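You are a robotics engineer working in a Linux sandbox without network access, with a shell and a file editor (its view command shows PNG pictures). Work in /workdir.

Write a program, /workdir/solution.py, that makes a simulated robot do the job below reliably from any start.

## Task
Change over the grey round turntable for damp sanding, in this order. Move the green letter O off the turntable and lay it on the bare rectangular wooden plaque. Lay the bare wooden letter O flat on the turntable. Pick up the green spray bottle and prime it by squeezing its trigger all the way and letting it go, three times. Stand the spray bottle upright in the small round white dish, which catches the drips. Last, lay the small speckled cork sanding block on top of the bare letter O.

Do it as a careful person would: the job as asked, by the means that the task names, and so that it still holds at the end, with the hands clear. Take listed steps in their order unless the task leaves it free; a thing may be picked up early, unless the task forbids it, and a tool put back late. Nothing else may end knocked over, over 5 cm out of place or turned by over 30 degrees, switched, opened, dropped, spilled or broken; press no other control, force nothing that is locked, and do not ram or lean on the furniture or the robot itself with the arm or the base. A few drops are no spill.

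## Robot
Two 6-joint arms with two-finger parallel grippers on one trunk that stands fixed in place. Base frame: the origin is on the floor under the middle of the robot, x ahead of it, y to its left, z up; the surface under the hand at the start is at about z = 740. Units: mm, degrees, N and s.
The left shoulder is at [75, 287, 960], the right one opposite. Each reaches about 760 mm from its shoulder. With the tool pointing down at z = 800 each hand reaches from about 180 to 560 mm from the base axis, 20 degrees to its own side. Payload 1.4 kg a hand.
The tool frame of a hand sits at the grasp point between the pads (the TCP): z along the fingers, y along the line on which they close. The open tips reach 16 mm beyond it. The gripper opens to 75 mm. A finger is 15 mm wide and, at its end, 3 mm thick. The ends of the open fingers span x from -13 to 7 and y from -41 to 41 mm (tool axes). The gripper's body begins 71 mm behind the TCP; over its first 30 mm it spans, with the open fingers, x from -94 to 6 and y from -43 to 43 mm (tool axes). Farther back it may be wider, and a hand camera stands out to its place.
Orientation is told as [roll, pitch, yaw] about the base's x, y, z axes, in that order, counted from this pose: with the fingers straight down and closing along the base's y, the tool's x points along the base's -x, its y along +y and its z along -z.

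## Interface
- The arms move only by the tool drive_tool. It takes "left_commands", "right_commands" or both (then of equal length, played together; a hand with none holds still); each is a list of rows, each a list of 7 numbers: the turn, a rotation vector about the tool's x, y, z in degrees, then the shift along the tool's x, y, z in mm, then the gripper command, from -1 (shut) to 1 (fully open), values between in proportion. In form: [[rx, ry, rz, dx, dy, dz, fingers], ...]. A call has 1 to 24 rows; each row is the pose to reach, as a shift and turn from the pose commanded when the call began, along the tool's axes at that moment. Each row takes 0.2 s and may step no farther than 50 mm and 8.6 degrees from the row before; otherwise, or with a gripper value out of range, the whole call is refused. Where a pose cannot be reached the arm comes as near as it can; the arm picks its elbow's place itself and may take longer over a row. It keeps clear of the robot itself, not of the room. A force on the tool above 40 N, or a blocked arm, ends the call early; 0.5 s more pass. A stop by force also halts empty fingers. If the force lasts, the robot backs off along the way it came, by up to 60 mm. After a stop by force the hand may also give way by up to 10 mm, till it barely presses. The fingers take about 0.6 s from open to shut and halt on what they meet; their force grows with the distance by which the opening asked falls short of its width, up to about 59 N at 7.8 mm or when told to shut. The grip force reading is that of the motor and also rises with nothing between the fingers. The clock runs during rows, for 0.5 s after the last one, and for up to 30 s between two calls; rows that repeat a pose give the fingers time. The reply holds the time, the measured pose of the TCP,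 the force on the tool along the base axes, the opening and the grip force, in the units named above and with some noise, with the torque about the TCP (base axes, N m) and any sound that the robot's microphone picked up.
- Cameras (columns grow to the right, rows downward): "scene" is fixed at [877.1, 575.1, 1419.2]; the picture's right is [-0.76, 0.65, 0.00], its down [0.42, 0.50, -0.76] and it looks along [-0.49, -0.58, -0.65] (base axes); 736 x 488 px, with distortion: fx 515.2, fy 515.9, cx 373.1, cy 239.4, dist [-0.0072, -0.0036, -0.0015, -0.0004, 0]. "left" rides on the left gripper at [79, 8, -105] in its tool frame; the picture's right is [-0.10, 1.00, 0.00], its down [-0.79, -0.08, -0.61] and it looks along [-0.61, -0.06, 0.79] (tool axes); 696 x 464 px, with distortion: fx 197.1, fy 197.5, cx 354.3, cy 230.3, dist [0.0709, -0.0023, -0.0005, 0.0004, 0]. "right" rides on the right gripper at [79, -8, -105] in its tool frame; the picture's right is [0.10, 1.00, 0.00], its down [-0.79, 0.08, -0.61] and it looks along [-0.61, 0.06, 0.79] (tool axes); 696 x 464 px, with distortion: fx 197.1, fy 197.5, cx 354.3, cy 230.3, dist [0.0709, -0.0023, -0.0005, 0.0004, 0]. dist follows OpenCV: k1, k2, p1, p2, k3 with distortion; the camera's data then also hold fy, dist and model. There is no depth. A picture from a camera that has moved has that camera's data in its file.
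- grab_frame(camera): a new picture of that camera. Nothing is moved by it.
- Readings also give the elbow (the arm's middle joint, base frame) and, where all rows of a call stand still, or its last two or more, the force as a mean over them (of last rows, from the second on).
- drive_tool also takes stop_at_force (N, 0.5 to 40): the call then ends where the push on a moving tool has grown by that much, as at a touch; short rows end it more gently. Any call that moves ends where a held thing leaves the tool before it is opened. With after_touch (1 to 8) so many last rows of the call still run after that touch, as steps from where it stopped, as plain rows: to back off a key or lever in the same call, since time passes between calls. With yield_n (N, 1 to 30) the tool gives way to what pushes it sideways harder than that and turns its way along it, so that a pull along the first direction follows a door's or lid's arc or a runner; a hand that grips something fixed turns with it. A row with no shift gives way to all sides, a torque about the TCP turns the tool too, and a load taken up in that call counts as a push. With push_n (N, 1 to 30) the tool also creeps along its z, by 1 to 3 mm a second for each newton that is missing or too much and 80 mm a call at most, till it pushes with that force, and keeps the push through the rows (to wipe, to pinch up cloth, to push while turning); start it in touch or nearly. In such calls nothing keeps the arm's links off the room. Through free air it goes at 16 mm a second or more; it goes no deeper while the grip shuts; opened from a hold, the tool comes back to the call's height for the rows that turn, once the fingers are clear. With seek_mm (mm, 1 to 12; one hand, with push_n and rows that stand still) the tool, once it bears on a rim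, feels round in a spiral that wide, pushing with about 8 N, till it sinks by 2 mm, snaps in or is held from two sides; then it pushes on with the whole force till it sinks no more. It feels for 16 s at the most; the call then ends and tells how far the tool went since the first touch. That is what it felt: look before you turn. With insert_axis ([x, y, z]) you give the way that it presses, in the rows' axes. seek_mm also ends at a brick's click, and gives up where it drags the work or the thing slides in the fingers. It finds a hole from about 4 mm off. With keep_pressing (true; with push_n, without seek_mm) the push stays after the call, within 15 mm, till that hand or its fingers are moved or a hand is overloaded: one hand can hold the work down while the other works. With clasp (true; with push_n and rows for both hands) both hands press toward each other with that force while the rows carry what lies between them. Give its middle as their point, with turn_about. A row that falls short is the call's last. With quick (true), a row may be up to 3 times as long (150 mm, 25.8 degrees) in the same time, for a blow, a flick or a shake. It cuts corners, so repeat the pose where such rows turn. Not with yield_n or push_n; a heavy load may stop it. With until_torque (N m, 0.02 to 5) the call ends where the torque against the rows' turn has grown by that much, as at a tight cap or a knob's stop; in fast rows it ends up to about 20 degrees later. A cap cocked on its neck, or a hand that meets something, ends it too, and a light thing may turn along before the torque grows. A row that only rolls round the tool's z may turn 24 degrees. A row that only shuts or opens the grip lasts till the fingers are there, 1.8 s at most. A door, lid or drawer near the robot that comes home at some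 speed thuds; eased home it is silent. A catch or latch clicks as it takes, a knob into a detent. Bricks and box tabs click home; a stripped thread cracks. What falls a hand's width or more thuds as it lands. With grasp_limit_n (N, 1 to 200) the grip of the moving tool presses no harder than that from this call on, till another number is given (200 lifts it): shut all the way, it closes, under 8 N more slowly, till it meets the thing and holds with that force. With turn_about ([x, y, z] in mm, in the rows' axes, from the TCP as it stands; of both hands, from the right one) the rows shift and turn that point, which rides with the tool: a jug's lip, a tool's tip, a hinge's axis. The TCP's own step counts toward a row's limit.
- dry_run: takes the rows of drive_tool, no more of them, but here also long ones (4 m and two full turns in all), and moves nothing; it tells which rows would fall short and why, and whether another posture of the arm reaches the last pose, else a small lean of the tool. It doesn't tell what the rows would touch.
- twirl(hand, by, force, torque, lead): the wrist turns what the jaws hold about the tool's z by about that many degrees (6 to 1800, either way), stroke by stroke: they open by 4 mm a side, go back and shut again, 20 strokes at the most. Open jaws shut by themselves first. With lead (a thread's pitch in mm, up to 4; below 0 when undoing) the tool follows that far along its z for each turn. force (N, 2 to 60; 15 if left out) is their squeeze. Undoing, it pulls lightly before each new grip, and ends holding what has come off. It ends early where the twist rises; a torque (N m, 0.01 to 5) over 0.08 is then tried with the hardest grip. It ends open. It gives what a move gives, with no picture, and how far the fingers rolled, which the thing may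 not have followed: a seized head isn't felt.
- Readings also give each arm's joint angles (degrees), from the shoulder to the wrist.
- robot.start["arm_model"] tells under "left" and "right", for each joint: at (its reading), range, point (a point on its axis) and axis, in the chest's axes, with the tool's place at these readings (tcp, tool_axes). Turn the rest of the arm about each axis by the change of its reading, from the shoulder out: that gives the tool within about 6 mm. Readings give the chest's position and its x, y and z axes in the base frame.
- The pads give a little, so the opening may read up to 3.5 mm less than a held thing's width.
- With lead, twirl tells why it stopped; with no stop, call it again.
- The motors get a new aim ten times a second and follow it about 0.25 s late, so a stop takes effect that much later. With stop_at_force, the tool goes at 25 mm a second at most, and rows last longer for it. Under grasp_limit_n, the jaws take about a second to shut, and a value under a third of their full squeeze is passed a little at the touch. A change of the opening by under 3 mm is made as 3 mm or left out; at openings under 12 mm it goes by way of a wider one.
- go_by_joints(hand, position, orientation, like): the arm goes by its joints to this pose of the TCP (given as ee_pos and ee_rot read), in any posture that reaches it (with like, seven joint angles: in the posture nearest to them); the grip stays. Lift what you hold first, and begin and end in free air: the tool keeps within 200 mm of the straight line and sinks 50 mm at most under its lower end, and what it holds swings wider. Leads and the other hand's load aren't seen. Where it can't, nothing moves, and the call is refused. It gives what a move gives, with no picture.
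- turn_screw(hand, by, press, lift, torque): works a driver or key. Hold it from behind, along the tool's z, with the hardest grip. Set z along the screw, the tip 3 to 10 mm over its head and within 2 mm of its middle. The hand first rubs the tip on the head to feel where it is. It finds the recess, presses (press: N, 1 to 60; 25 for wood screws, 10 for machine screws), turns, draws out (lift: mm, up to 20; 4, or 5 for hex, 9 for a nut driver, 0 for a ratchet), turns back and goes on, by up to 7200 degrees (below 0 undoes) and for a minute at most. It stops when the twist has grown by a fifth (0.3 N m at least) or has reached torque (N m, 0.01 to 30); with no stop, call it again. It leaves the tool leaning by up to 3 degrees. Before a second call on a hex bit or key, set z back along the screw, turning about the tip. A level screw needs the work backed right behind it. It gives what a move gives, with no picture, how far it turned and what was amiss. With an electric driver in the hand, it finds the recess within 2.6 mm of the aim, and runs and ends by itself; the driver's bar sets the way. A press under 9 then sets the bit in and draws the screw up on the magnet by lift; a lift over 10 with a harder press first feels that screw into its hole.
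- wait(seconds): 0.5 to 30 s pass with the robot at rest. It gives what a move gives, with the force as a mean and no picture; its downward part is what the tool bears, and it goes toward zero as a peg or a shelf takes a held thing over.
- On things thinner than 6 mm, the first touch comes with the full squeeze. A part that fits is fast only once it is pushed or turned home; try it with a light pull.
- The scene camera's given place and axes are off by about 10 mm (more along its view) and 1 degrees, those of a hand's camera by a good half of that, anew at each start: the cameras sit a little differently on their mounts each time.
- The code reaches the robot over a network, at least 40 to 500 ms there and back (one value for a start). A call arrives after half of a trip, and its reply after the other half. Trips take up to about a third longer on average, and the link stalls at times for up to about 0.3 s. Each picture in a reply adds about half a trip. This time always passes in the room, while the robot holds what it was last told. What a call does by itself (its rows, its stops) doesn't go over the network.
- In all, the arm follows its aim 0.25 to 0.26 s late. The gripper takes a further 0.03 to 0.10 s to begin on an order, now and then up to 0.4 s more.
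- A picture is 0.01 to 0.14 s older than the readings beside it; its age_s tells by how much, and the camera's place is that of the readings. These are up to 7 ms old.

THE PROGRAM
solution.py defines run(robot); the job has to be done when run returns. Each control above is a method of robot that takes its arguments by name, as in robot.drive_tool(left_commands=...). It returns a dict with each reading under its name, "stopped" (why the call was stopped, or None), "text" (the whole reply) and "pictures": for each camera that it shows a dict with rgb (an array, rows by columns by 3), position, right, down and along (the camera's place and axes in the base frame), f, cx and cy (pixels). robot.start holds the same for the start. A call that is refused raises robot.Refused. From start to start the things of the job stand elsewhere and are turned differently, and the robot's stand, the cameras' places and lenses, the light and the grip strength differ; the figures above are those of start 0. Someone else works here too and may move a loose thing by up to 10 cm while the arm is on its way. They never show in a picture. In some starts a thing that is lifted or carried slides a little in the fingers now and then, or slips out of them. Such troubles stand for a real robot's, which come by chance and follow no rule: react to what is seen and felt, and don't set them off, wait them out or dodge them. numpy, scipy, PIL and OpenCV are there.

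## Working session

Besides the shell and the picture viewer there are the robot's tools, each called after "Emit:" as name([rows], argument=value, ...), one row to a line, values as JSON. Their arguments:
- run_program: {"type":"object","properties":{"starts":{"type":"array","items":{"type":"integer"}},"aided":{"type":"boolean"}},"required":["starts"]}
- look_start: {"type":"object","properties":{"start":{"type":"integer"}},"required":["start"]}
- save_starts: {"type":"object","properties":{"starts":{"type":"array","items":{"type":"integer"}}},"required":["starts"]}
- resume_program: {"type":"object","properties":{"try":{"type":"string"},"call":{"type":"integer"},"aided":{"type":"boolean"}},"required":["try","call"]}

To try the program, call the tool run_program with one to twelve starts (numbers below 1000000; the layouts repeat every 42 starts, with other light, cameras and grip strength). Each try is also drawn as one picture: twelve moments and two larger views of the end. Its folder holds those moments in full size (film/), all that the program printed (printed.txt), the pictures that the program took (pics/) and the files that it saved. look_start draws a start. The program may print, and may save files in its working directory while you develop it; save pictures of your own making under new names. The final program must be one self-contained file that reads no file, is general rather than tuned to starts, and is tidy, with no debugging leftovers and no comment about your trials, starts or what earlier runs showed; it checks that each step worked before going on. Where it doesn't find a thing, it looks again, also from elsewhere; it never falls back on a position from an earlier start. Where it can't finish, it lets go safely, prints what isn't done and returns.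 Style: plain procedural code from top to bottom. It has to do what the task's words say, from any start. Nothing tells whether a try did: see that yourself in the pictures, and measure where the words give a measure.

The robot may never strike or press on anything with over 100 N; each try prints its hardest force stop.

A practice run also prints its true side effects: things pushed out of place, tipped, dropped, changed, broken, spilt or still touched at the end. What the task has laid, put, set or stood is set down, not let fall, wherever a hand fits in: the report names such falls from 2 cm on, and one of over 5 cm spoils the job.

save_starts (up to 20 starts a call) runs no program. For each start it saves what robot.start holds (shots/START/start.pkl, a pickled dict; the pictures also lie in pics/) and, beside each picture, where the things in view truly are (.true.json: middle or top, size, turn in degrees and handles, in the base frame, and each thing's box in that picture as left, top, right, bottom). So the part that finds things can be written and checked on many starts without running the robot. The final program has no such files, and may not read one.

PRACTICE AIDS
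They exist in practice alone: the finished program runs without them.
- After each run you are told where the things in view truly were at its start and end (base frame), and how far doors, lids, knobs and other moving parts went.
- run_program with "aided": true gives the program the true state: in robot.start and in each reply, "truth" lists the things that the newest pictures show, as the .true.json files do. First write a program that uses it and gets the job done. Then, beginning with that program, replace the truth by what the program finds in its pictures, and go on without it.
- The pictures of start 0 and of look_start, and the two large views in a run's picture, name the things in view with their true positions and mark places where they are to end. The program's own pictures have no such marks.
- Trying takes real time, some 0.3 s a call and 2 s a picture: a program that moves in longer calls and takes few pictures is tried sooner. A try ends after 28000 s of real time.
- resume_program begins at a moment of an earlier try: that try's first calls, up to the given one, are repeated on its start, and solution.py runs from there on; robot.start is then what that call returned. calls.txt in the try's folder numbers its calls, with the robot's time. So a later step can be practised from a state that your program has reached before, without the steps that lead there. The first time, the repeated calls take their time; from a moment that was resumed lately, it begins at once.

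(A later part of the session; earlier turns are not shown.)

```bash
cd /workdir; ls; ls dev; wc -l src/*.py; cat dev/mk.sh; cat dev/wrap.py
```

```text
dev
pics
runs
shots
solution.py
src
src_v1
start0
tab.py
cam0.py
ed.py
errdata.pkl
explore1.py
explore2.py
explore3.py
explore4.py
fitlog.py
kin0.py
lag.py
lg.sh
load.py
mk.sh
mont.py
mounts.pkl
plan0.py
scenecams.pkl
snap.py
stats.py
t1.py
t10.py
t11.py
t12.py
t13.py
t14.py
t2.py
t3.py
t4.py
t5.py
t6.py
t7.py
t8.py
t9.py
top.py
vis0.py
w
wrap.py
  266 src/a_geometry.py
  128 src/b_belief.py
  415 src/c_vision.py
  287 src/d_plan.py
  389 src/e_motion.py
  310 src/f_job.py
 1795 total
#!/bin/sh
cd /workdir; if [ "$1" = final ]; then cat src/[a-f]_*.py > solution.py; else cat src/[a-f]_*.py dev/wrap.py > solution.py; fi; python -c "import solution" && wc -l solution.py


# ================= development wrapper
import sys, pickle, time, copy, traceback
_N={'green O':'ring letter','bare O':'bare oh letter','plaque':'bare plaque','block':'sanding block','dish':'mixing dish','turntable':'banding wheel top','bottle':'water mister'}
_LOG=[]; _SNAP=[]; _T={'truth':None,'time':0,'calls':0,'pic':None}
np.set_printoptions(precision=1,suppress=True,linewidth=220)
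def _log(*a): _LOG.append('%3d %5.1f '%(_T['calls'],_T['time'])+' '.join(str(x) for x in a))
_SLIPS=[]
def _slip(robot,f,k,kw):
    w=_T.get('world')
    if not _SLIPS or not w or k!='drive_tool': return
    h='left' if 'left_commands' in kw else 'right'; n=held(w,h); rows=kw[h+'_commands']
    fr=sys._getframe(); names=[]
    while fr: names.append(fr.f_code.co_name); fr=fr.f_back
    if 'rng' not in _T:
        _T['rng']=np.random.default_rng(int(abs(sum(robot.start['left_ee_pos']))*10)); _T['when']={x:_T['rng'].choice(['lift','travel']) for x in _SLIPS}
    if n in _SLIPS and _T['when'][n] in names and len(rows)>5:
        _SLIPS.remove(n); m=int(_T['rng'].integers(len(rows)//3,len(rows)))
        f(**{h+'_commands':rows[:m]}); f(**{h+'_commands':[[0]*6+[min(1,w['width'][h]/37.5-1+0.25)]]*2}); r=f(**{h+'_commands':[[0]*6+[-1]]*2}); _T['calls']+=2
        _log('!! FORCED DROP',n,_T['when'][n],m,len(rows))
        return {**r,'stopped':'the held thing left the tool'}
class _Robot:
    def __init__(s,r): s.r=r; s.start=r.start; s.Refused=r.Refused; _T['truth']=r.start.get('truth')
    def __getattr__(s,k):
        f=getattr(s.r,k)
        def g(**kw):
            _T['calls']+=1
            r=_slip(s.r,f,k,kw) or f(**kw); _T['time']=r.get('time_s',_T['time'])
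            if k=='grab_frame': _T['truth']=r.get('truth'); _T['pic']=r['pictures'][kw['camera']]
            elif k=='drive_tool' or r['stopped']:
                h='left' if 'left_commands' in kw or kw.get('hand')=='left' else 'right'
                snd=r['text'][r['text'].find('sound'):][:80].replace('\n',' ') if 'sound' in r['text'] else ''
                _log('     ',k[:5],h[0],len(kw.get(h+'_commands',[])),np.array(r[h+'_ee_pos']),'w',r[h+'_width'],'f',r[h+'_finger_force'],np.array(r[h+'_contact_force']),(r['stopped'] or '')[:70],snd)
            return r
        return g
def _errs(world):
    if not _T['truth']: return ''
    out=''
    things=_T['truth']['things'] if isinstance(_T['truth'],dict) else _T['truth']
    d={t['name']:t for t in things}; E={}
    for k,n in _N.items():
        if n in d and k in world['belief']['place']:
            t=d[n]; c=np.array(t.get('centre',t.get('top')))
            m={'bottle':[-8.7,0,112.5],'turntable':[0,0,58],'dish':[0,0,14],'plaque':[0,0,9]}.get(k,[0,0,15.3])
            T=thing_pose(world,k); E[k]=(apply(T,np.array([m],float))[0]-c,t,T)
    if not E: return ''
    common=np.median([e[0] for e in E.values()],0); out='(%.0f,%.0f,%.0f)'%tuple(common)
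    for k,(e,t,T) in E.items():
        e=e-common
        if norm(e)>3 or world['belief']['holder'][k] or t.get('tilt',0)>2: out+=' %s(%.0f,%.0f,%.0f%s)'%(k[:3],*e,' t%s/%.0f'%(t.get('tilt'),np.degrees(np.arccos(min(1,T[2,2])))) if world['belief']['holder'][k] or t.get('tilt') else '')
    if 'small spray bottle trigger' in d and d['small spray bottle trigger']['now']>0.5: out+=' trig %s'%d['small spray bottle trigger']['now']
    if 'banding wheel head' in d and abs(d['banding wheel head']['now']-_T.get('wheel',0))>1.5: _T['wheel']=d['banding wheel head']['now']; out+=' WHEEL %s'%_T['wheel']
    return out
_prepare=prepare
def prepare(world,camera,picture):
    v=_prepare(world,camera,picture); v['raw']={**picture,'rgb':cv2.imencode('.jpg',picture['rgb'],[1,98,cv2.IMWRITE_JPEG_SAMPLING_FACTOR,cv2.IMWRITE_JPEG_SAMPLING_FACTOR_444])[1]}; v['truth']=_T['truth']; return v
_study=study
def study(world,view,wanted=(),anywhere=False):
    snap=copy.deepcopy({k:v for k,v in world.items() if k not in('robot','views','clutter gap','outside','off table','dice')})
    snap['angles'],snap['width']=view['angles'],view['width']
    t=time.process_time(); seen=_study(world,view,wanted,anywhere)
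    _SNAP.append({'world':snap,'camera':view['camera'],'wanted':list(wanted),'anywhere':anywhere,'truth':view['truth'],'pic':view['raw'],'after':world['belief'],'call':_T['calls']})
    new=[n[:3] for n in THINGS if n in snap['belief']['place'] and np.max(apart(snap['belief']['place'][n],world['belief']['place'][n])[0])>12]
    _log('look#%d'%(len(_SNAP)-1),view['camera'],' '.join(n[:3]+('?' if n not in seen else '') for n in wanted),'|',' '.join(n[:3] for n in seen),'|','JUMP %s'%new if new else '',_errs(world),'%.1fs'%(time.process_time()-t))
    return seen
def _trace(name,show=lambda a,r:''):
    f=globals()[name]
    def g(*a,**k):
        t=time.process_time()
        try: r=f(*a,**k)
        except Exception as e: _log('!!',name,repr(e)[:150]); raise
        _log('<',name,[x for x in a[1:] if isinstance(x,str)],show(a,r),'%.1fs'%(time.process_time()-t)); return r
    globals()[name]=g
def _d(T):
    z=T[:3,2]; return '%s h%.0f t%.0f'%(T[:3,3],np.degrees(np.arctan2(z[1],z[0])),np.degrees(np.arccos(np.clip(-z[2],-1,1))))
_trace('plan',lambda a,r:'cost %.1f %s %s spot %s'%(r[0],r[1],r[2] is not None and _d(thing_pose(a[0],a[1])@r[2]),r[3] is not None and r[3][:3,3]))
_trace('home_in',lambda a,r:'miss %s %.1fdeg'%(tool_pose(a[0],a[1])[:3,3]-a[2]()[:3,3]-a[3],apart(a[2](),tool_pose(a[0],a[1]))[1]))
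_trace('glide',lambda a,r:'miss %s %.1fdeg'%(tool_pose(a[0],a[1])[:3,3]-a[2][:3,3],apart(a[2],tool_pose(a[0],a[1]))[1]))
_trace('travel',lambda a,r:_d(a[2])+' miss %s'%(tool_pose(a[0],a[1])[:3,3]-a[2][:3,3]))
_trace('route',lambda a,r:'n %d gap %.0f'%(len(r),path_cost(a[0],a[1],forward(a[1],r)[0])[1].min()))
_trace('calibrate',lambda a,r:'%s %s'%(a[0]['belief']['error'][SLOT[a[1]]][9:],np.array([q for q,_ in fit(a[0]['belief'],r,FINGERS,False)[1].values()])*10))
for _n in ('pick','set_down','lift','locate','squeeze_trigger','get_clear'): _trace(_n,lambda a,r:r if r is not None else '')
_JOINTS=[]
_follow=follow
def follow(world,hand,corners):
    q0=world['angles'][hand]; _follow(world,hand,corners); n=held(world,hand)
    _JOINTS.append((_T['calls'],hand,q0,world['angles'][hand],backward(hand,world['aim'][hand])[0],n,world['belief']['place'].get(n),sys._getframe(1).f_code.co_name))
_trace('watch_bottle')
_first_world=first_world
def first_world(robot):
    _T['world']=_first_world(robot); return _T['world']
_run=run
def run(robot):
    try: _run(_Robot(robot))
    except Exception: print(traceback.format_exc()[-1500:])
    open('log.txt','w').write('\n'.join(_LOG)+'\n')
    w=_T['world']; pickle.dump({'snaps':_SNAP,'joints':_JOINTS,'maps':{k:w[k] for k in('clutter gap','outside','off table')}},open('snaps.pkl','wb'))
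```

```bash
cd /workdir; cat src/f_job.py
```

```text
# ---------------------------------------------------------------- taking and laying

STROKES = 3
PULLED = 38, 54  # the opening across the collar and a trigger that is pulled all the way


def home_in(world, hand, target, way, tolerance, names, cameras):
    """Brings a tool in line with target(), which each picture makes surer, and a short way before it."""
    for count in range(6):
        glide(world, hand, pose(way) @ target())
        for camera in cameras * (count % 2 == 0):
            look(world, camera, names)
        T, now = target(), tool_pose(world, hand)
        miss = norm(np.cross(T[:3, 3] - now[:3, 3], unit(way)))
        if miss < tolerance * (1 + 0.2 * count) and apart(T, now)[1] < 2 + 0.4 * count:
            return
        if miss > 35:
            break
    raise RuntimeError(f"the {hand} hand did not come in line with the {names[-1]}")


def pick(world, hand, name, grasp):
    """Grips a thing and lifts it. The hand comes from above, or along its fingers to see more of a tall thing."""
    park(world, OTHER[hand])
    planned, opening = thing_pose(world, name), OPENINGS[kind(world, name)]
    way = -1.3 * (planned @ grasp)[:3, 2]
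    if name != "bottle" or posture_cost(world, hand, planned @ grasp, 75, obstacles(world, name), HOVER * way) > 12:
        way = UP
    travel(world, hand, pose(HOVER * way) @ planned @ grasp)
    set_fingers(world, hand, opening)
    if name not in look(world, hand, [name]):
        look(world, "scene", [name])
    if lost(world, name) or np.max(apart(planned, thing_pose(world, name))) > 16:
        raise RuntimeError(f"the {name} is not where it was")
    world["failed grasps"][name].append(grasp)
    home_in(world, hand, lambda: thing_pose(world, name) @ grasp, 35 * way, 3, [name], [hand])
    world["touched"].add(name)
    if feel(world, hand, thing_pose(world, name) @ grasp) > 7:
        raise RuntimeError(f"the fingers did not get down round the {name}")
    set_fingers(world, hand, 0)
    if not -7 < world["width"][hand] - WIDTHS[name] < 12:
        set_fingers(world, hand, opening)
        raise RuntimeError(f"the fingers missed the {name}")
    world["taken at"][hand] = tool_pose(world, hand)
    hold = inv(tool_pose(world, hand)) @ thing_pose(world, name)
    world["belief"] = with_thing(world["belief"], name, hold, GRIPPED, hand)
    lift(world, hand, HOVER - 10)
    world["failed grasps"][name].pop()
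    look(world, "scene" if name == "bottle" else hand, [name])


def best_end(world, hand, name, ends, inertia):
    """Of some poses for a held thing, the one that suits the way it is held, or None.

    Where reach is short it may come down a little aslant, and pivots level between the pads.
    """
    grasp, now = inv(world["belief"]["place"][name]), thing_pose(world, name)
    change = norm(ends[0][:, :2, 3] - now[:2, 3], axis=1) + 2 * apart(ends[0], now)[1]
    slants = np.array([0, -3, 3] if name == "bottle" else [0, -4, 4, -8, 8])
    poses = ends[0] @ twist(np.outer(slants, [0, 0, 0, *grasp[:3, 1]]))[:, None]
    cost = np.concatenate([laying_cost(world, hand, name, grasp[None], (slanted, ends[1])) for slanted in poses])
    cost = cost + inertia * change + np.abs(slants)[:, None]
    return poses.reshape(-1, 4, 4)[cost.argmin()] if np.isfinite(cost.min(initial=np.inf)) else None


def set_down(world, hand, name, ends, target=None):
    """Lays a held thing in one of the poses that ends() gives. Returns False if none is in reach."""
    names = [name, target] if target else [name]
    cameras = ["scene", OTHER[hand]] if target == "dish" else ["scene" if name == "bottle" else hand]

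    def base():
        return thing_pose(world, target) if target else np.eye(4)

    for count in range(4):
        end = best_end(world, hand, name, ends(), 0.03 if count else 0.002)
        if end is None:
            return False
        if count and np.max(apart(raised(end, HOVER), thing_pose(world, name))) < 22:
            break
        park(world, OTHER[hand])
        travel(world, hand, raised(end, HOVER) @ inv(world["belief"]["place"][name]))
        look(world, cameras[0], names)
        locate(world, *names[1:])
    if target == "dish":
        watch_bottle(world, OTHER[hand])
    end = inv(base()) @ end

    def tool_goal():
        return base() @ end @ inv(world["belief"]["place"][name])

    for height, tolerance in {"dish": [(33, 2.5), (11, 1.5)], "plaque": [(45, 2.5)]}.get(target, [(33, 4)]):
        home_in(world, hand, tool_goal, height * UP, tolerance, names, cameras)
    if feel(world, hand, raised(tool_goal(), 3)) < (6 if target == "dish" else 14):
        glide(world, hand, raised(tool_goal(), -13), 3, easing=True)
    if target == "dish":
        look(world, OTHER[hand], names)
    floor = (base() @ end)[2, 3]
    if apply(thing_pose(world, name), LOADS[name])[:, 2].min() > floor + (4 if target == "dish" else 7):
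        raise RuntimeError(f"the {name} met something before it was down")
    if thing_pose(world, name)[2, 3] < floor - 9:
        world["off table"] = np.maximum(world["off table"], 60 - norm(FIELD[..., :2] - (base() @ end)[:2, 3], axis=-1))
        raise RuntimeError(f"the {name} found no rest")
    let_go(world, hand, level(thing_pose(world, name), floor))
    return True


def let_go(world, hand, T=None):
    """Takes the strain out of the arm, so that it does not spring, then opens the fingers and rises."""
    name = held(world, hand)
    count_as_put_down(world, name, T)
    drive(world, hand, [forward(hand, world["angles"][hand])[0]] * 2)
    set_fingers(world, hand, min(75, world["width"][hand] + (40 if name == "bottle" else 20)))
    glide(world, hand, raised(tool_pose(world, hand), HOVER))
    look(world, hand, [name])


def put_aside(world, hand, name, spot=None):
    """Sets a held thing on a free spot: the one given, else the nearest."""
    def ends():
        poses, cost = free_spots(world, name)
        return poses, cost + np.max(apart(poses, thing_pose(world, name) if spot is None else spot), 0) / 10

    if not set_down(world, hand, name, ends):
        raise RuntimeError(f"no free spot for the {name}")


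def put_down_all(world, but=None):
    for hand in SIDE:
        if held(world, hand) not in (None, but):
            put_aside(world, hand, held(world, hand))


def take(world, name, onward_cost):
    """Picks a thing up in a way that suits its next use, after shifting it if need be. Returns the hand."""
    for _ in range(3):
        _, hand, grasp, spot = plan(world, name, onward_cost)
        if hand is None:
            break
        pick(world, hand, name, grasp)
        if spot is None:
            return hand
        put_aside(world, hand, name, spot)
        locate(world, name)
    raise RuntimeError(f"no grasp of the {name} will do")


def stand_bottle_aside(world):
    locate(world, "bottle")
    spots = spots_out_of_the_way(world)
    hand = take(world, "bottle", cheapest_laying(world, "bottle", spots))
    put_aside(world, hand, "bottle", best_end(world, hand, "bottle", spots, 0.002))
    locate(world, "bottle")


def rests_on(world, name, target):
    """Whether a thing has been laid on its target, not let fall there, and lies well."""
    if world["belief"]["holder"][name] or not world["layings"][name]:
        return False
    T = inv(thing_pose(world, target)) @ thing_pose(world, name)
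    room = {"plaque": (55, 44), "turntable": (55, 55), "dish": (12, 12), "bare O": (28, 35)}[target]
    lean = 5 + 1.5 * world["layings"][name]
    return upright(T, lean) and abs(T[2, 3] - TOPS[target]) < 7 and (np.abs(T[:2, 3]) < room).all()


def bring(world, name, target):
    hand = world["belief"]["holder"][name]
    put_down_all(world, name)
    if not hand:
        locate(world, target, name)
        if rests_on(world, name, target):
            return
        if "bottle" not in world["touched"] and bottle_in_the_way(world, name, target):
            stand_bottle_aside(world)
        hand = take(world, name, cheapest_laying(world, name, goals(world, name, target)))
    if not set_down(world, hand, name, lambda: goals(world, name, target, fine=True), target):
        put_aside(world, hand, name)
        raise RuntimeError(f"the {name} has to be held in another way")
    world["layings"][name] += 1
    locate(world, target, name)
    if not rests_on(world, name, target):
        raise RuntimeError(f"the {name} did not stay on the {target}")


# ---------------------------------------------------------------- priming

def squeeze_trigger(world, hand):
    """Pulls the trigger and lets it go. Tells whether it went all the way and came back."""
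    widths = []
    for opening in (0, 75):
        world["opening"][hand] = opening
        drive(world, hand, [world["aim"][hand]] * 6)
        widths.append(world["width"][hand])
    return PULLED[0] < widths[0] < PULLED[1] and widths[1] > 70


def prime(world):
    holder = world["belief"]["holder"]["bottle"]
    if not holder:
        locate(world, "dish", "bottle")
        standing = cheapest_laying(world, "bottle", goals(world, "bottle", "dish"))
        holder = take(world, "bottle", lambda arm, grasps: (priming_options(world, arm, grasps)[0]
                                                            + np.minimum(standing(arm, grasps), REGRASP + 2)))
    hand, grasp = OTHER[holder], inv(world["belief"]["place"]["bottle"])
    cost, place, squeeze = (column[0] for column in priming_options(world, holder, grasp[None]))
    if not np.isfinite(cost):
        put_aside(world, holder, "bottle")
        raise RuntimeError("the bottle has to be held in another way")
    park(world, hand)
    travel(world, holder, place @ grasp)
    look(world, "scene", ["bottle"])

    def tool_goal():
        return thing_pose(world, "bottle") @ squeeze

    set_fingers(world, hand, 75)
    travel(world, hand, tool_goal() @ pose([0, 0, -RUN_IN]))
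    look(world, hand, ["bottle"])
    try:
        home_in(world, hand, tool_goal, -42 * tool_goal()[:3, 2], 2.5, ["bottle"], [hand])
        while world["strokes"] < STROKES:
            if feel(world, hand, tool_goal()) > 7:
                raise RuntimeError("the fingers did not get round the trigger")
            if not squeeze_trigger(world, hand):
                raise RuntimeError("the trigger was not pulled all the way")
            world["strokes"] += 1
    finally:
        set_fingers(world, hand, 75)
        glide(world, hand, tool_pose(world, hand) @ pose([0, 0, -RUN_IN]))
    look(world, hand, ["bottle"])


# ---------------------------------------------------------------- the job

def get_clear(world):
    """After trouble: fingers let go of what they grip by mistake, and a hand that is low among the things comes up."""
    for hand in SIDE:
        if not held(world, hand) and world["width"][hand] > world["opening"][hand] + 5:
            set_fingers(world, hand, min(75, world["width"][hand] + 24))
        if tool_pose(world, hand)[2, 3] < HIGH and path_cost(world, hand, forward(hand, world["angles"][hand][None])[0])[1] < 15:
            lift(world, hand, 45)


def persist(world, tries, step, *arguments):
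    """Tries a step until it works, and tells whether it did."""
    for count in range(tries):
        try:
            if count:
                get_clear(world)
            step(world, *arguments)
            return True
        except (RuntimeError, world["robot"].Refused) as trouble:
            print("Trouble:", trouble)
    return False


def rest(world):
    """Sets down whatever is held, where it came from if nothing else works, and takes both hands clear."""
    persist(world, 2, put_down_all)
    for hand in SIDE:
        if held(world, hand):
            travel(world, hand, raised(world["taken at"][hand], HOVER))
            feel(world, hand, world["taken at"][hand])
            glide(world, hand, raised(tool_pose(world, hand), -13), 3, easing=True)
            let_go(world, hand)
        park(world, hand)


def check_all(world):
    """With the hands out of the way, sees that everything is still in its place, and puts it back if not."""
    rest(world)
    for name, target in PLACES.items():
        bring(world, name, target)


def first_world(robot):
    aims = {hand: read_pose(robot.start, hand) for hand in SIDE}
    pictures = robot.start["pictures"]
    world = {"robot": robot, "belief": first_belief(), "angles": {}, "width": {}, "aim": aims,
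             "opening": dict.fromkeys(SIDE, 75), "parked": set(), "touched": set(), "dropped": set(),
             "taken at": {}, "strokes": 0,
             "mount": {hand: inv(aims[hand]) @ picture_pose(pictures[hand]) for hand in SIDE},
             "layings": dict.fromkeys(THINGS, 0), "credit": dict.fromkeys(THINGS, 0),
             "witnesses": {name: set() for name in THINGS},
             "failed grasps": {name: [] for name in THINGS}, "dice": np.random.default_rng(0),
             **dict.fromkeys(("clutter gap", "outside", "off table"), np.zeros(FIELD.shape[:2]))}
    note(world, robot.start)
    world["views"] = [prepare(world, camera, pictures[camera]) for camera in ("scene", *SIDE)]
    world["last angles"] = dict(world["angles"])
    return world


PLACES = {"green O": "plaque", "bare O": "turntable", "bottle": "dish", "block": "bare O"}
STEPS = [("find the things", survey),
         ("lay the green O on the plaque", bring, "green O", "plaque"),
         ("lay the bare O on the turntable", bring, "bare O", "turntable"),
         ("prime the bottle", prime),
         ("stand the bottle in the dish", bring, "bottle", "dish"),
         ("lay the block on the bare O", bring, "block", "bare O"),
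         ("check that all of it holds", check_all)]


def run(robot):
    world = first_world(robot)
    todo = list(STEPS)
    while todo and persist(world, 7, *todo[0][1:]):
        todo.pop(0)
    persist(world, 3, rest)
    print("Not done: " + "; ".join(step[0] for step in todo) if todo else "The turntable is changed over.")
```

```bash
cd /workdir; cat src/d_plan.py
```

```text
# ---------------------------------------------------------------- clearance
# For planning, a hand is a set of balls in its tool frame: x, y, z, radius and the gap it likes.

HAND_BALLS = ([(88, y, -126, 14, 25) for y in (-7, 7)] + [(55, 0, -127, 10, 25), (20, 0, -127, 12, 25)]
              + [(-44, 0, z, 32, 30) for z in (-125, -160, -195)]
              + [(x, y, -82, 24, 25) for x in (-12, -45, -78) for y in (-27, 27)])
FINGER_BALLS = [(-8, 12, -50, 15, 15), (-40, 12, -52, 15, 15), (-70, 12, -58, 15, 15), (-3, 6, -25, 9, 10),
                (-28, 6, -26, 9, 10), (1, 3, -6, 5, 7), (-15, 3, -4, 5, 7), (2, 2, 11, 4, 6), (-5, 2, 7, 4, 6)]
ARM_BALLS = [(0.6, 40), (1, 48), (1.25, 42), (1.5, 40), (1.75, 40), (2, 42), (2.5, 42), (3, 42)]
HOVER = 60
REGRASP = 6
BEND = 12
LOADS = {name: cloud(name, 22) for name in THINGS}


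def balls(belief, hand, angles, opening):
    """The middles, radii and wanted gaps of the balls that stand for a hand and its arm."""
    T, joints = true_arm(belief, hand, angles)
    own = np.array(HAND_BALLS + [(x, side * (y + opening / 2), *rest) for x, y, *rest in FINGER_BALLS for side in (-1, 1)])
    along, radii = np.array(ARM_BALLS).T
    shares = np.maximum(0, 1 - np.abs(along[:, None] - np.arange(4)))
    return (np.concatenate([apply(T, own[:, :3]), shares @ joints], -2),
            np.r_[own[:, 3], radii], np.r_[own[:, 4], np.full(len(radii), 35)])


def obstacles(world, *ignored):
    belief = world["belief"]
    return [("stand", np.eye(4))] + [(name, T) for name, T in belief["place"].items()
                                     if name not in ignored and not belief["holder"][name]]


def other_arm(world, hand):
    other = OTHER[hand]
    load = [(name, thing_pose(world, name)) for name in THINGS if name == held(world, other)]
    return arm_solids(world["belief"], other, world["angles"][other], world["width"][other]) + load


def clutter_gap(world, points):
    top = TABLE + 36 + 190 * ramp(charted(world["outside"], points), 240, 560)
    return corner_distance(charted(world["clutter gap"], points), points[..., 2] - top)


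def arm_gaps(world, hand, angles, opening, solids):
    """For each ball its gap to known things, table and own arm, its gap to other things, and the gap it likes."""
    points, radii, wanted = balls(world["belief"], hand, angles, opening)
    known = np.minimum(distance(solids, points, 85), points[..., 2] - TABLE)
    count = len(HAND_BALLS)
    shoulder = np.array([60, 300 * SIDE[hand], 900])
    for own in (shoulder, shoulder + 60 * UP, (shoulder + 2 * points[..., -8:-7, :]) / 3, points[..., -8:-7, :]):
        known[..., :count] = np.minimum(known[..., :count], norm(points[..., :count, :] - own, axis=-1) - 45)
    return known - radii, clutter_gap(world, points) - radii, wanted


def posture_cost(world, hand, poses, opening, solids, way=HOVER * UP):
    """What it costs in reach and clearance to bring a tool to each pose from a way off; inf if it can't."""
    flat = poses.reshape(-1, 4, 4)
    way = np.broadcast_to(way, poses.shape[:-2] + (3,)).reshape(-1, 3)
    cost = np.zeros(len(flat))
    for share in (0, 1):
        live = np.flatnonzero(np.isfinite(cost))
        angles, margin = readings_for(world["belief"], hand, pose(share * way[live]) @ flat[live])
        strain = 6 * ramp(margin, 22, 2) ** 2 + 16 * ramp(margin, 10, 2) + 5 * ramp(angles[:, 0], 50, 90) ** 2
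        cost[live] = np.maximum(cost[live], np.where(margin > 2, strain, np.inf))
        live, angles = live[margin > 2], angles[margin > 2]
        for part_of in np.array_split(np.arange(len(live)), 1 + len(live) // 3000):
            known, other, wanted = arm_gaps(world, hand, angles[part_of], opening, solids)
            tight = 10 * ramp(known, wanted, 2) ** 2 + 30 * ramp(known, 0.5 * wanted, 0) ** 2 * (wanted > 20)
            tight = np.where(known > 1.5, tight, np.inf).max(-1, initial=0)
            tight += 12 * (ramp(other, 0.6 * wanted, -6) ** 2).max(-1, initial=0)
            cost[live[part_of]] += tight * (1 - 0.6 * share)
    return cost.reshape(poses.shape[:-2])


def holding_cost(world, hand, poses, grasps, *conditions):
    """The posture cost of each grasp of a thing in each of some poses, reckoned a few grasps at a time."""
    batches = np.array_split(grasps, 1 + len(grasps) * len(poses) // 30000)
    return np.concatenate([posture_cost(world, hand, poses @ batch[:, None], *conditions) for batch in batches])


def resting_cost(world, name, poses, solids, wanted):
    """What it costs in clearance to lower a thing to each pose."""
    points = apply(poses, LOADS[name])
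    known = np.min([distance(solids, points + height * UP, wanted).min(-1) for height in (2, 25, 50)], 0)
    other = clutter_gap(world, points).min(-1)
    return np.where(known > 2, 12 * ramp(known, wanted, 0) ** 2, np.inf) + 14 * ramp(other, 0.6 * wanted, -8) ** 2


# ---------------------------------------------------------------- grasps and goals

def pinch(point, heading, tilt, depth):
    """The tool pose that sinks the pads to a depth round a point of a top face, and their length there."""
    T = pointing([0, 0, 0], heading, tilt)
    pad = apply(T, PAD)
    sunk = pad[:, 2] < pad[:, 2].min() + depth
    forwards = np.array([np.cos(np.radians(heading)), np.sin(np.radians(heading)), 0])
    span = pad[sunk] @ forwards
    return pose(point - forwards * (span.min() + span.max()) / 2 - (pad[:, 2].min() + depth) * UP) @ T, np.ptp(span)


PAD = np.array([(x, 0, z + 1) for z in np.arange(-45, 14.5) for x in (6, np.interp(z, *np.array(FINGER).T[:2]))])
TILTS = (-15, 0, 15, 27, 36, 42, 47, 52, 56, 60, 64)


def letter_grasps():
    """Across the wall of an O, with one finger in its hole. In a bend of the wall the O is apt to twist."""
    places = [((37, y), 90, 58 - 2 * abs(y), 0) for y in (-11, 0, 11)]
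    places += [((37.5 * np.cos(np.radians(a)), 21 + 37 * np.sin(np.radians(a))), 90 + a, 26, BEND) for a in range(18, 180, 18)]
    for (x, y), heading, room, cost in places:
        for side in (1, -1):
            for back in (0, 180):
                for tilt in TILTS:
                    for depth, shallow in ((21, 0), (15, 1.5)):
                        T, length = pinch([side * x, side * y, 31], heading + back, tilt, depth)
                        if length < room:
                            yield T, cost + shallow + 1.5 * ramp(abs(tilt - 20), 20, 45)


def block_grasps():
    for x in (-25, -12, 0, 12, 25):
        for heading in (0, 180):
            for tilt in TILTS:
                for depth, shallow in ((20, 0), (14, 1.5)):
                    yield pinch([x, 0, 30], heading, tilt, depth)[0], (x / 18) ** 2 + shallow + ramp(abs(tilt - 20), 20, 45)


def bottle_grasps():
    """Across the head, which leaves the trigger and the collar free for the other hand."""
    for x in (-14, -2, 10):
        for heading in (0, 180):
            for tilt in range(-10, 76, 5):
                yield pinch([x, 0, 223], heading, tilt, 25)[0], ((x + 2) / 10) ** 2 + 2 * ramp(abs(tilt - 30), 15, 45)


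def neck_grasps():
    """For a bottle that lies on its side."""
    for T in LYING:
        for heading in (90, -90):
            for tilt in (-30, -15, 0, 15):
                yield inv(T) @ pinch(apply(T, np.array([[0, 0, 149]]))[0] + 13 * UP, heading, tilt, 21)[0], 0


def gather(grasps):
    return tuple(np.array(column) for column in zip(*grasps))


GRASPS = {"green O": gather(letter_grasps()), "bare O": gather(letter_grasps()), "block": gather(block_grasps()),
          "bottle": gather(bottle_grasps()), "fallen bottle": gather(neck_grasps())}
WIDTHS = {"green O": 36, "bare O": 36, "block": 62, "bottle": 26}
OPENINGS = {"green O": 64, "bare O": 64, "block": 75, "bottle": 70, "fallen bottle": 48}


def kind(world, name):
    """The key to the grasps that suit a thing as it lies."""
    return "fallen bottle" if name == "bottle" and not upright(thing_pose(world, name)) else name


def goals(world, name, target, fine=False):
    """The poses in which a thing may end on its target, with what each costs. Far away, few are in reach."""
    base = world["belief"]["place"][target]
    step = 5 if fine or np.hypot(base[0, 3] - 60, abs(base[1, 3]) - 300) > 690 else 10
    if target == "plaque":
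        along, across = np.arange(-36, 37, 12 * step / 10), np.arange(-39, 40, 3)
    else:
        along = across = {"turntable": [-30, -15, 0, 15, 30], "bare O": [-10, 0, 10], "dish": [0]}[target]
    x, y, heading = np.meshgrid(along, across, np.arange(0, 360, step), indexing="ij")
    poses = base @ pose(np.stack([x, y, 0 * x + TOPS[target]], -1), turn("z", heading.ravel()).reshape(x.shape + (3, 3)))
    crooked = {"plaque": 7 * ramp(np.abs(heading % 180 - 90), 0, 45), "bare O": ramp(np.abs(heading % 180 - 90), 0, 45)}
    cost = (x ** 2 + y ** 2) / {"plaque": 100, "turntable": 200}.get(target, 40) + crooked.get(target, 0)
    cost = cost + resting_cost(world, name, poses, obstacles(world, name, target, *CARRIERS.get(target, ())), 10)
    keep = np.isfinite(cost) & (np.argsort(np.argsort(cost, 1), 1) < 3) & (cost < cost.min() + 25)
    return poses[keep], cost[keep] - cost.min()


def free_spots(world, name):
    """Poses near the job's things at which a thing can be put down for a while, with their costs."""
    step, margin, headings = (6, 200, np.arange(0, 360, 30)) if name == "bottle" else (7, 60, np.arange(0, 180, 22.5))
    firm = (world["outside"] < margin) & (world["off table"] < -25)
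    places = FIELD[::step, ::step][firm[::step, ::step]] + TABLE * UP
    here = thing_pose(world, name)[None, :3, 3] * [1, 1, 0]
    places = np.vstack([places, here + ground(world["belief"], name, here) * UP])
    poses = pose(places[:, None], turn("z", headings))
    cost = resting_cost(world, name, poses, obstacles(world, name), 30) + 6 * ramp(poses[..., 0, 3], 260, 200)
    if name == "green O" and places[-1, 2] > TABLE + 40:
        cost[-1] = 0
    return poses[cost < 6], cost[cost < 6]


def spots_out_of_the_way(world):
    """Free spots for the bottle, which cost the more the nearer they are to the arms' ways to the other things."""
    poses, cost = free_spots(world, "bottle")
    ways = np.array([(1 - share) * np.array([60, 300 * side]) + share * thing_pose(world, name)[:2, 3]
                     for side in SIDE.values() for name in ("turntable", "plaque", "bare O") for share in (0.5, 0.65, 0.8, 1)])
    cost = cost + 20 * ramp(norm(poses[:, None, :2, 3] - ways, axis=-1).min(1), 230, 60)
    cost = cost + 5 * ramp(norm(poses[:, :2, 3] - thing_pose(world, "dish")[:2, 3], axis=1), 180, 100)
    cheapest = np.argsort(cost)[:400]
    return poses[cheapest], cost[cheapest]


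def laying_cost(world, hand, name, grasps, ends):
    """What it costs to lay a thing down in each of some poses, for each grasp."""
    return holding_cost(world, hand, ends[0], grasps, OPENINGS[name] - 10, obstacles(world, name)) + ends[1]


def cheapest_laying(world, name, ends):
    """The onward cost for a plan whose end is one of some poses."""
    return lambda hand, grasps: laying_cost(world, hand, name, grasps, ends).min(1, initial=np.inf)


def plan(world, name, onward_cost):
    """The cheapest way to take a thing for its next use, at once or by way of a free spot.

    onward_cost(hand, grasps) tells what that use costs. Returns the whole cost, the hand, its grasp
    and the spot to go to first, if any.
    """
    now, solids, opening = world["belief"]["place"][name], obstacles(world, name), OPENINGS[name]
    grasps, grasp_cost = GRASPS[name]
    first, first_cost = GRASPS[kind(world, name)]
    for failed in world["failed grasps"][name]:
        first_cost = first_cost + 8 * ramp(np.max(apart(first, failed), 0), 25, 0)
    taking = {hand: first_cost + posture_cost(world, hand, now @ first, opening, solids) for hand in SIDE}
    options = [(np.inf, None, None, None)]
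    for hand in SIDE:
        able = np.flatnonzero(taking[hand] < taking[hand].min() + 25)
        if len(able) and first is grasps:
            total = taking[hand][able] + onward_cost(hand, grasps[able])
            options.append((total.min(), hand, grasps[able[total.argmin()]], None))
    spots, spot_cost = free_spots(world, name)
    if min(option[0] for option in options) > REGRASP + 4 and len(spots):
        onwards = np.full(len(spots), np.inf)
        for hand in SIDE:
            rest = grasp_cost + onward_cost(hand, grasps)
            able = np.argsort(rest)[:60]
            total = holding_cost(world, hand, spots, grasps[able], opening, solids).T + rest[able]
            onwards = np.minimum(onwards, total.min(1))
        useful = np.argsort(onwards + spot_cost)[:150]
        for hand in SIDE:
            able = np.argsort(taking[hand])[:200]
            total = holding_cost(world, hand, spots[useful], first[able], opening, solids).T + taking[hand][able]
            total += (onwards + spot_cost)[useful, None] + REGRASP
            spot, grasp = np.unravel_index(total.argmin(), total.shape)
            options.append((total.min(), hand, first[able[grasp]], spots[useful[spot]]))
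    return min(options, key=lambda option: option[0])


def bottle_in_the_way(world, name, target):
    """Whether it is the bottle that makes a thing hard to bring to its target."""
    def cost(case):
        return plan(case, name, cheapest_laying(case, name, goals(case, name, target)))[0]

    usual = cost(world)
    return usual > 19 and usual > cost({**world, "belief": without(world["belief"], "bottle")}) + 8


# The squeezing hand comes from the side, with one finger before the trigger and one behind the collar.
SQUEEZES = np.array([pointing([-15.5, 0, height], heading, tilt, roll) @ pose([0, 0, 4]) for heading in (90, -90)
                     for height, tilt, roll in ((150, 90, 0), (152.5, 96, 0), (155, 102, 0), (163, 60, 180),
                                                (164, 70, 180), (165, 80, 180), (166, 90, 180))])
OPEN_HAND = np.concatenate([apply(T, cloud(shape, 8)) for shape, T in
                            finger_solids(np.eye(4), 75) + finger_solids(np.eye(4), 48) + [("palm", np.eye(4))]])
RUN_IN = 70


def priming_options(world, holder, grasps):
    """For each grasp of the bottle: the least cost of priming, the bottle's pose and the other hand's squeeze."""
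    solids = obstacles(world, "bottle")
    places = FIELD[::12, ::12][world["outside"][::12, ::12] < 300]
    places = places[(np.abs(places[:, 0] - 420) < 200) & (np.abs(places[:, 1]) < 330)]
    places = (places[:, None] + np.outer(TABLE + np.array([55, 95, 135]), UP)).reshape(-1, 3)
    poses = pose(places[:, None], turn("z", np.arange(0, 360, 15))).reshape(-1, 4, 4)
    load, middle = apply(poses, LOADS["bottle"]), poses[:, :3, 3]
    below = middle * [1, 1, 0] + (TABLE + 10) * UP
    cost = (12 * ramp(np.minimum(distance(solids, load), clutter_gap(world, load)).min(1), 40, 10) ** 2
            + 3 * ramp(np.minimum(distance(solids, below, 100), clutter_gap(world, below)), 100, 0)
            + (middle[:, 2] - TABLE) / 25 + np.maximum(charted(world["outside"], middle), 0) / 40 + poses[:, 0, 0] - 1)
    poses, cost = poses[cost < 14], cost[cost < 14]
    tools = poses[:, None] @ SQUEEZES
    cost = cost[:, None] + posture_cost(world, OTHER[holder], tools, 75, solids, -RUN_IN * tools[..., :3, 2])
    keep = np.argsort(cost.min(1))[:500]
    poses, cost = poses[keep], cost[keep]
    holding = holding_cost(world, holder, poses, grasps, WIDTHS["bottle"], solids, 10 * UP)
    gaps = np.array([distance(finger_solids(grasp, WIDTHS["bottle"]) + [("palm", grasp), ("camera", grasp)],
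                              apply(SQUEEZES, OPEN_HAND), 30).min(1) for grasp in grasps])
    total = cost + holding[..., None] + np.where(gaps > 4, 12 * ramp(gaps, 25, 0) ** 2, np.inf)[:, None]
    place, squeeze = np.unravel_index(total.reshape(len(grasps), -1).argmin(1), cost.shape)
    return total.min((1, 2)), poses[place], SQUEEZES[squeeze]
```

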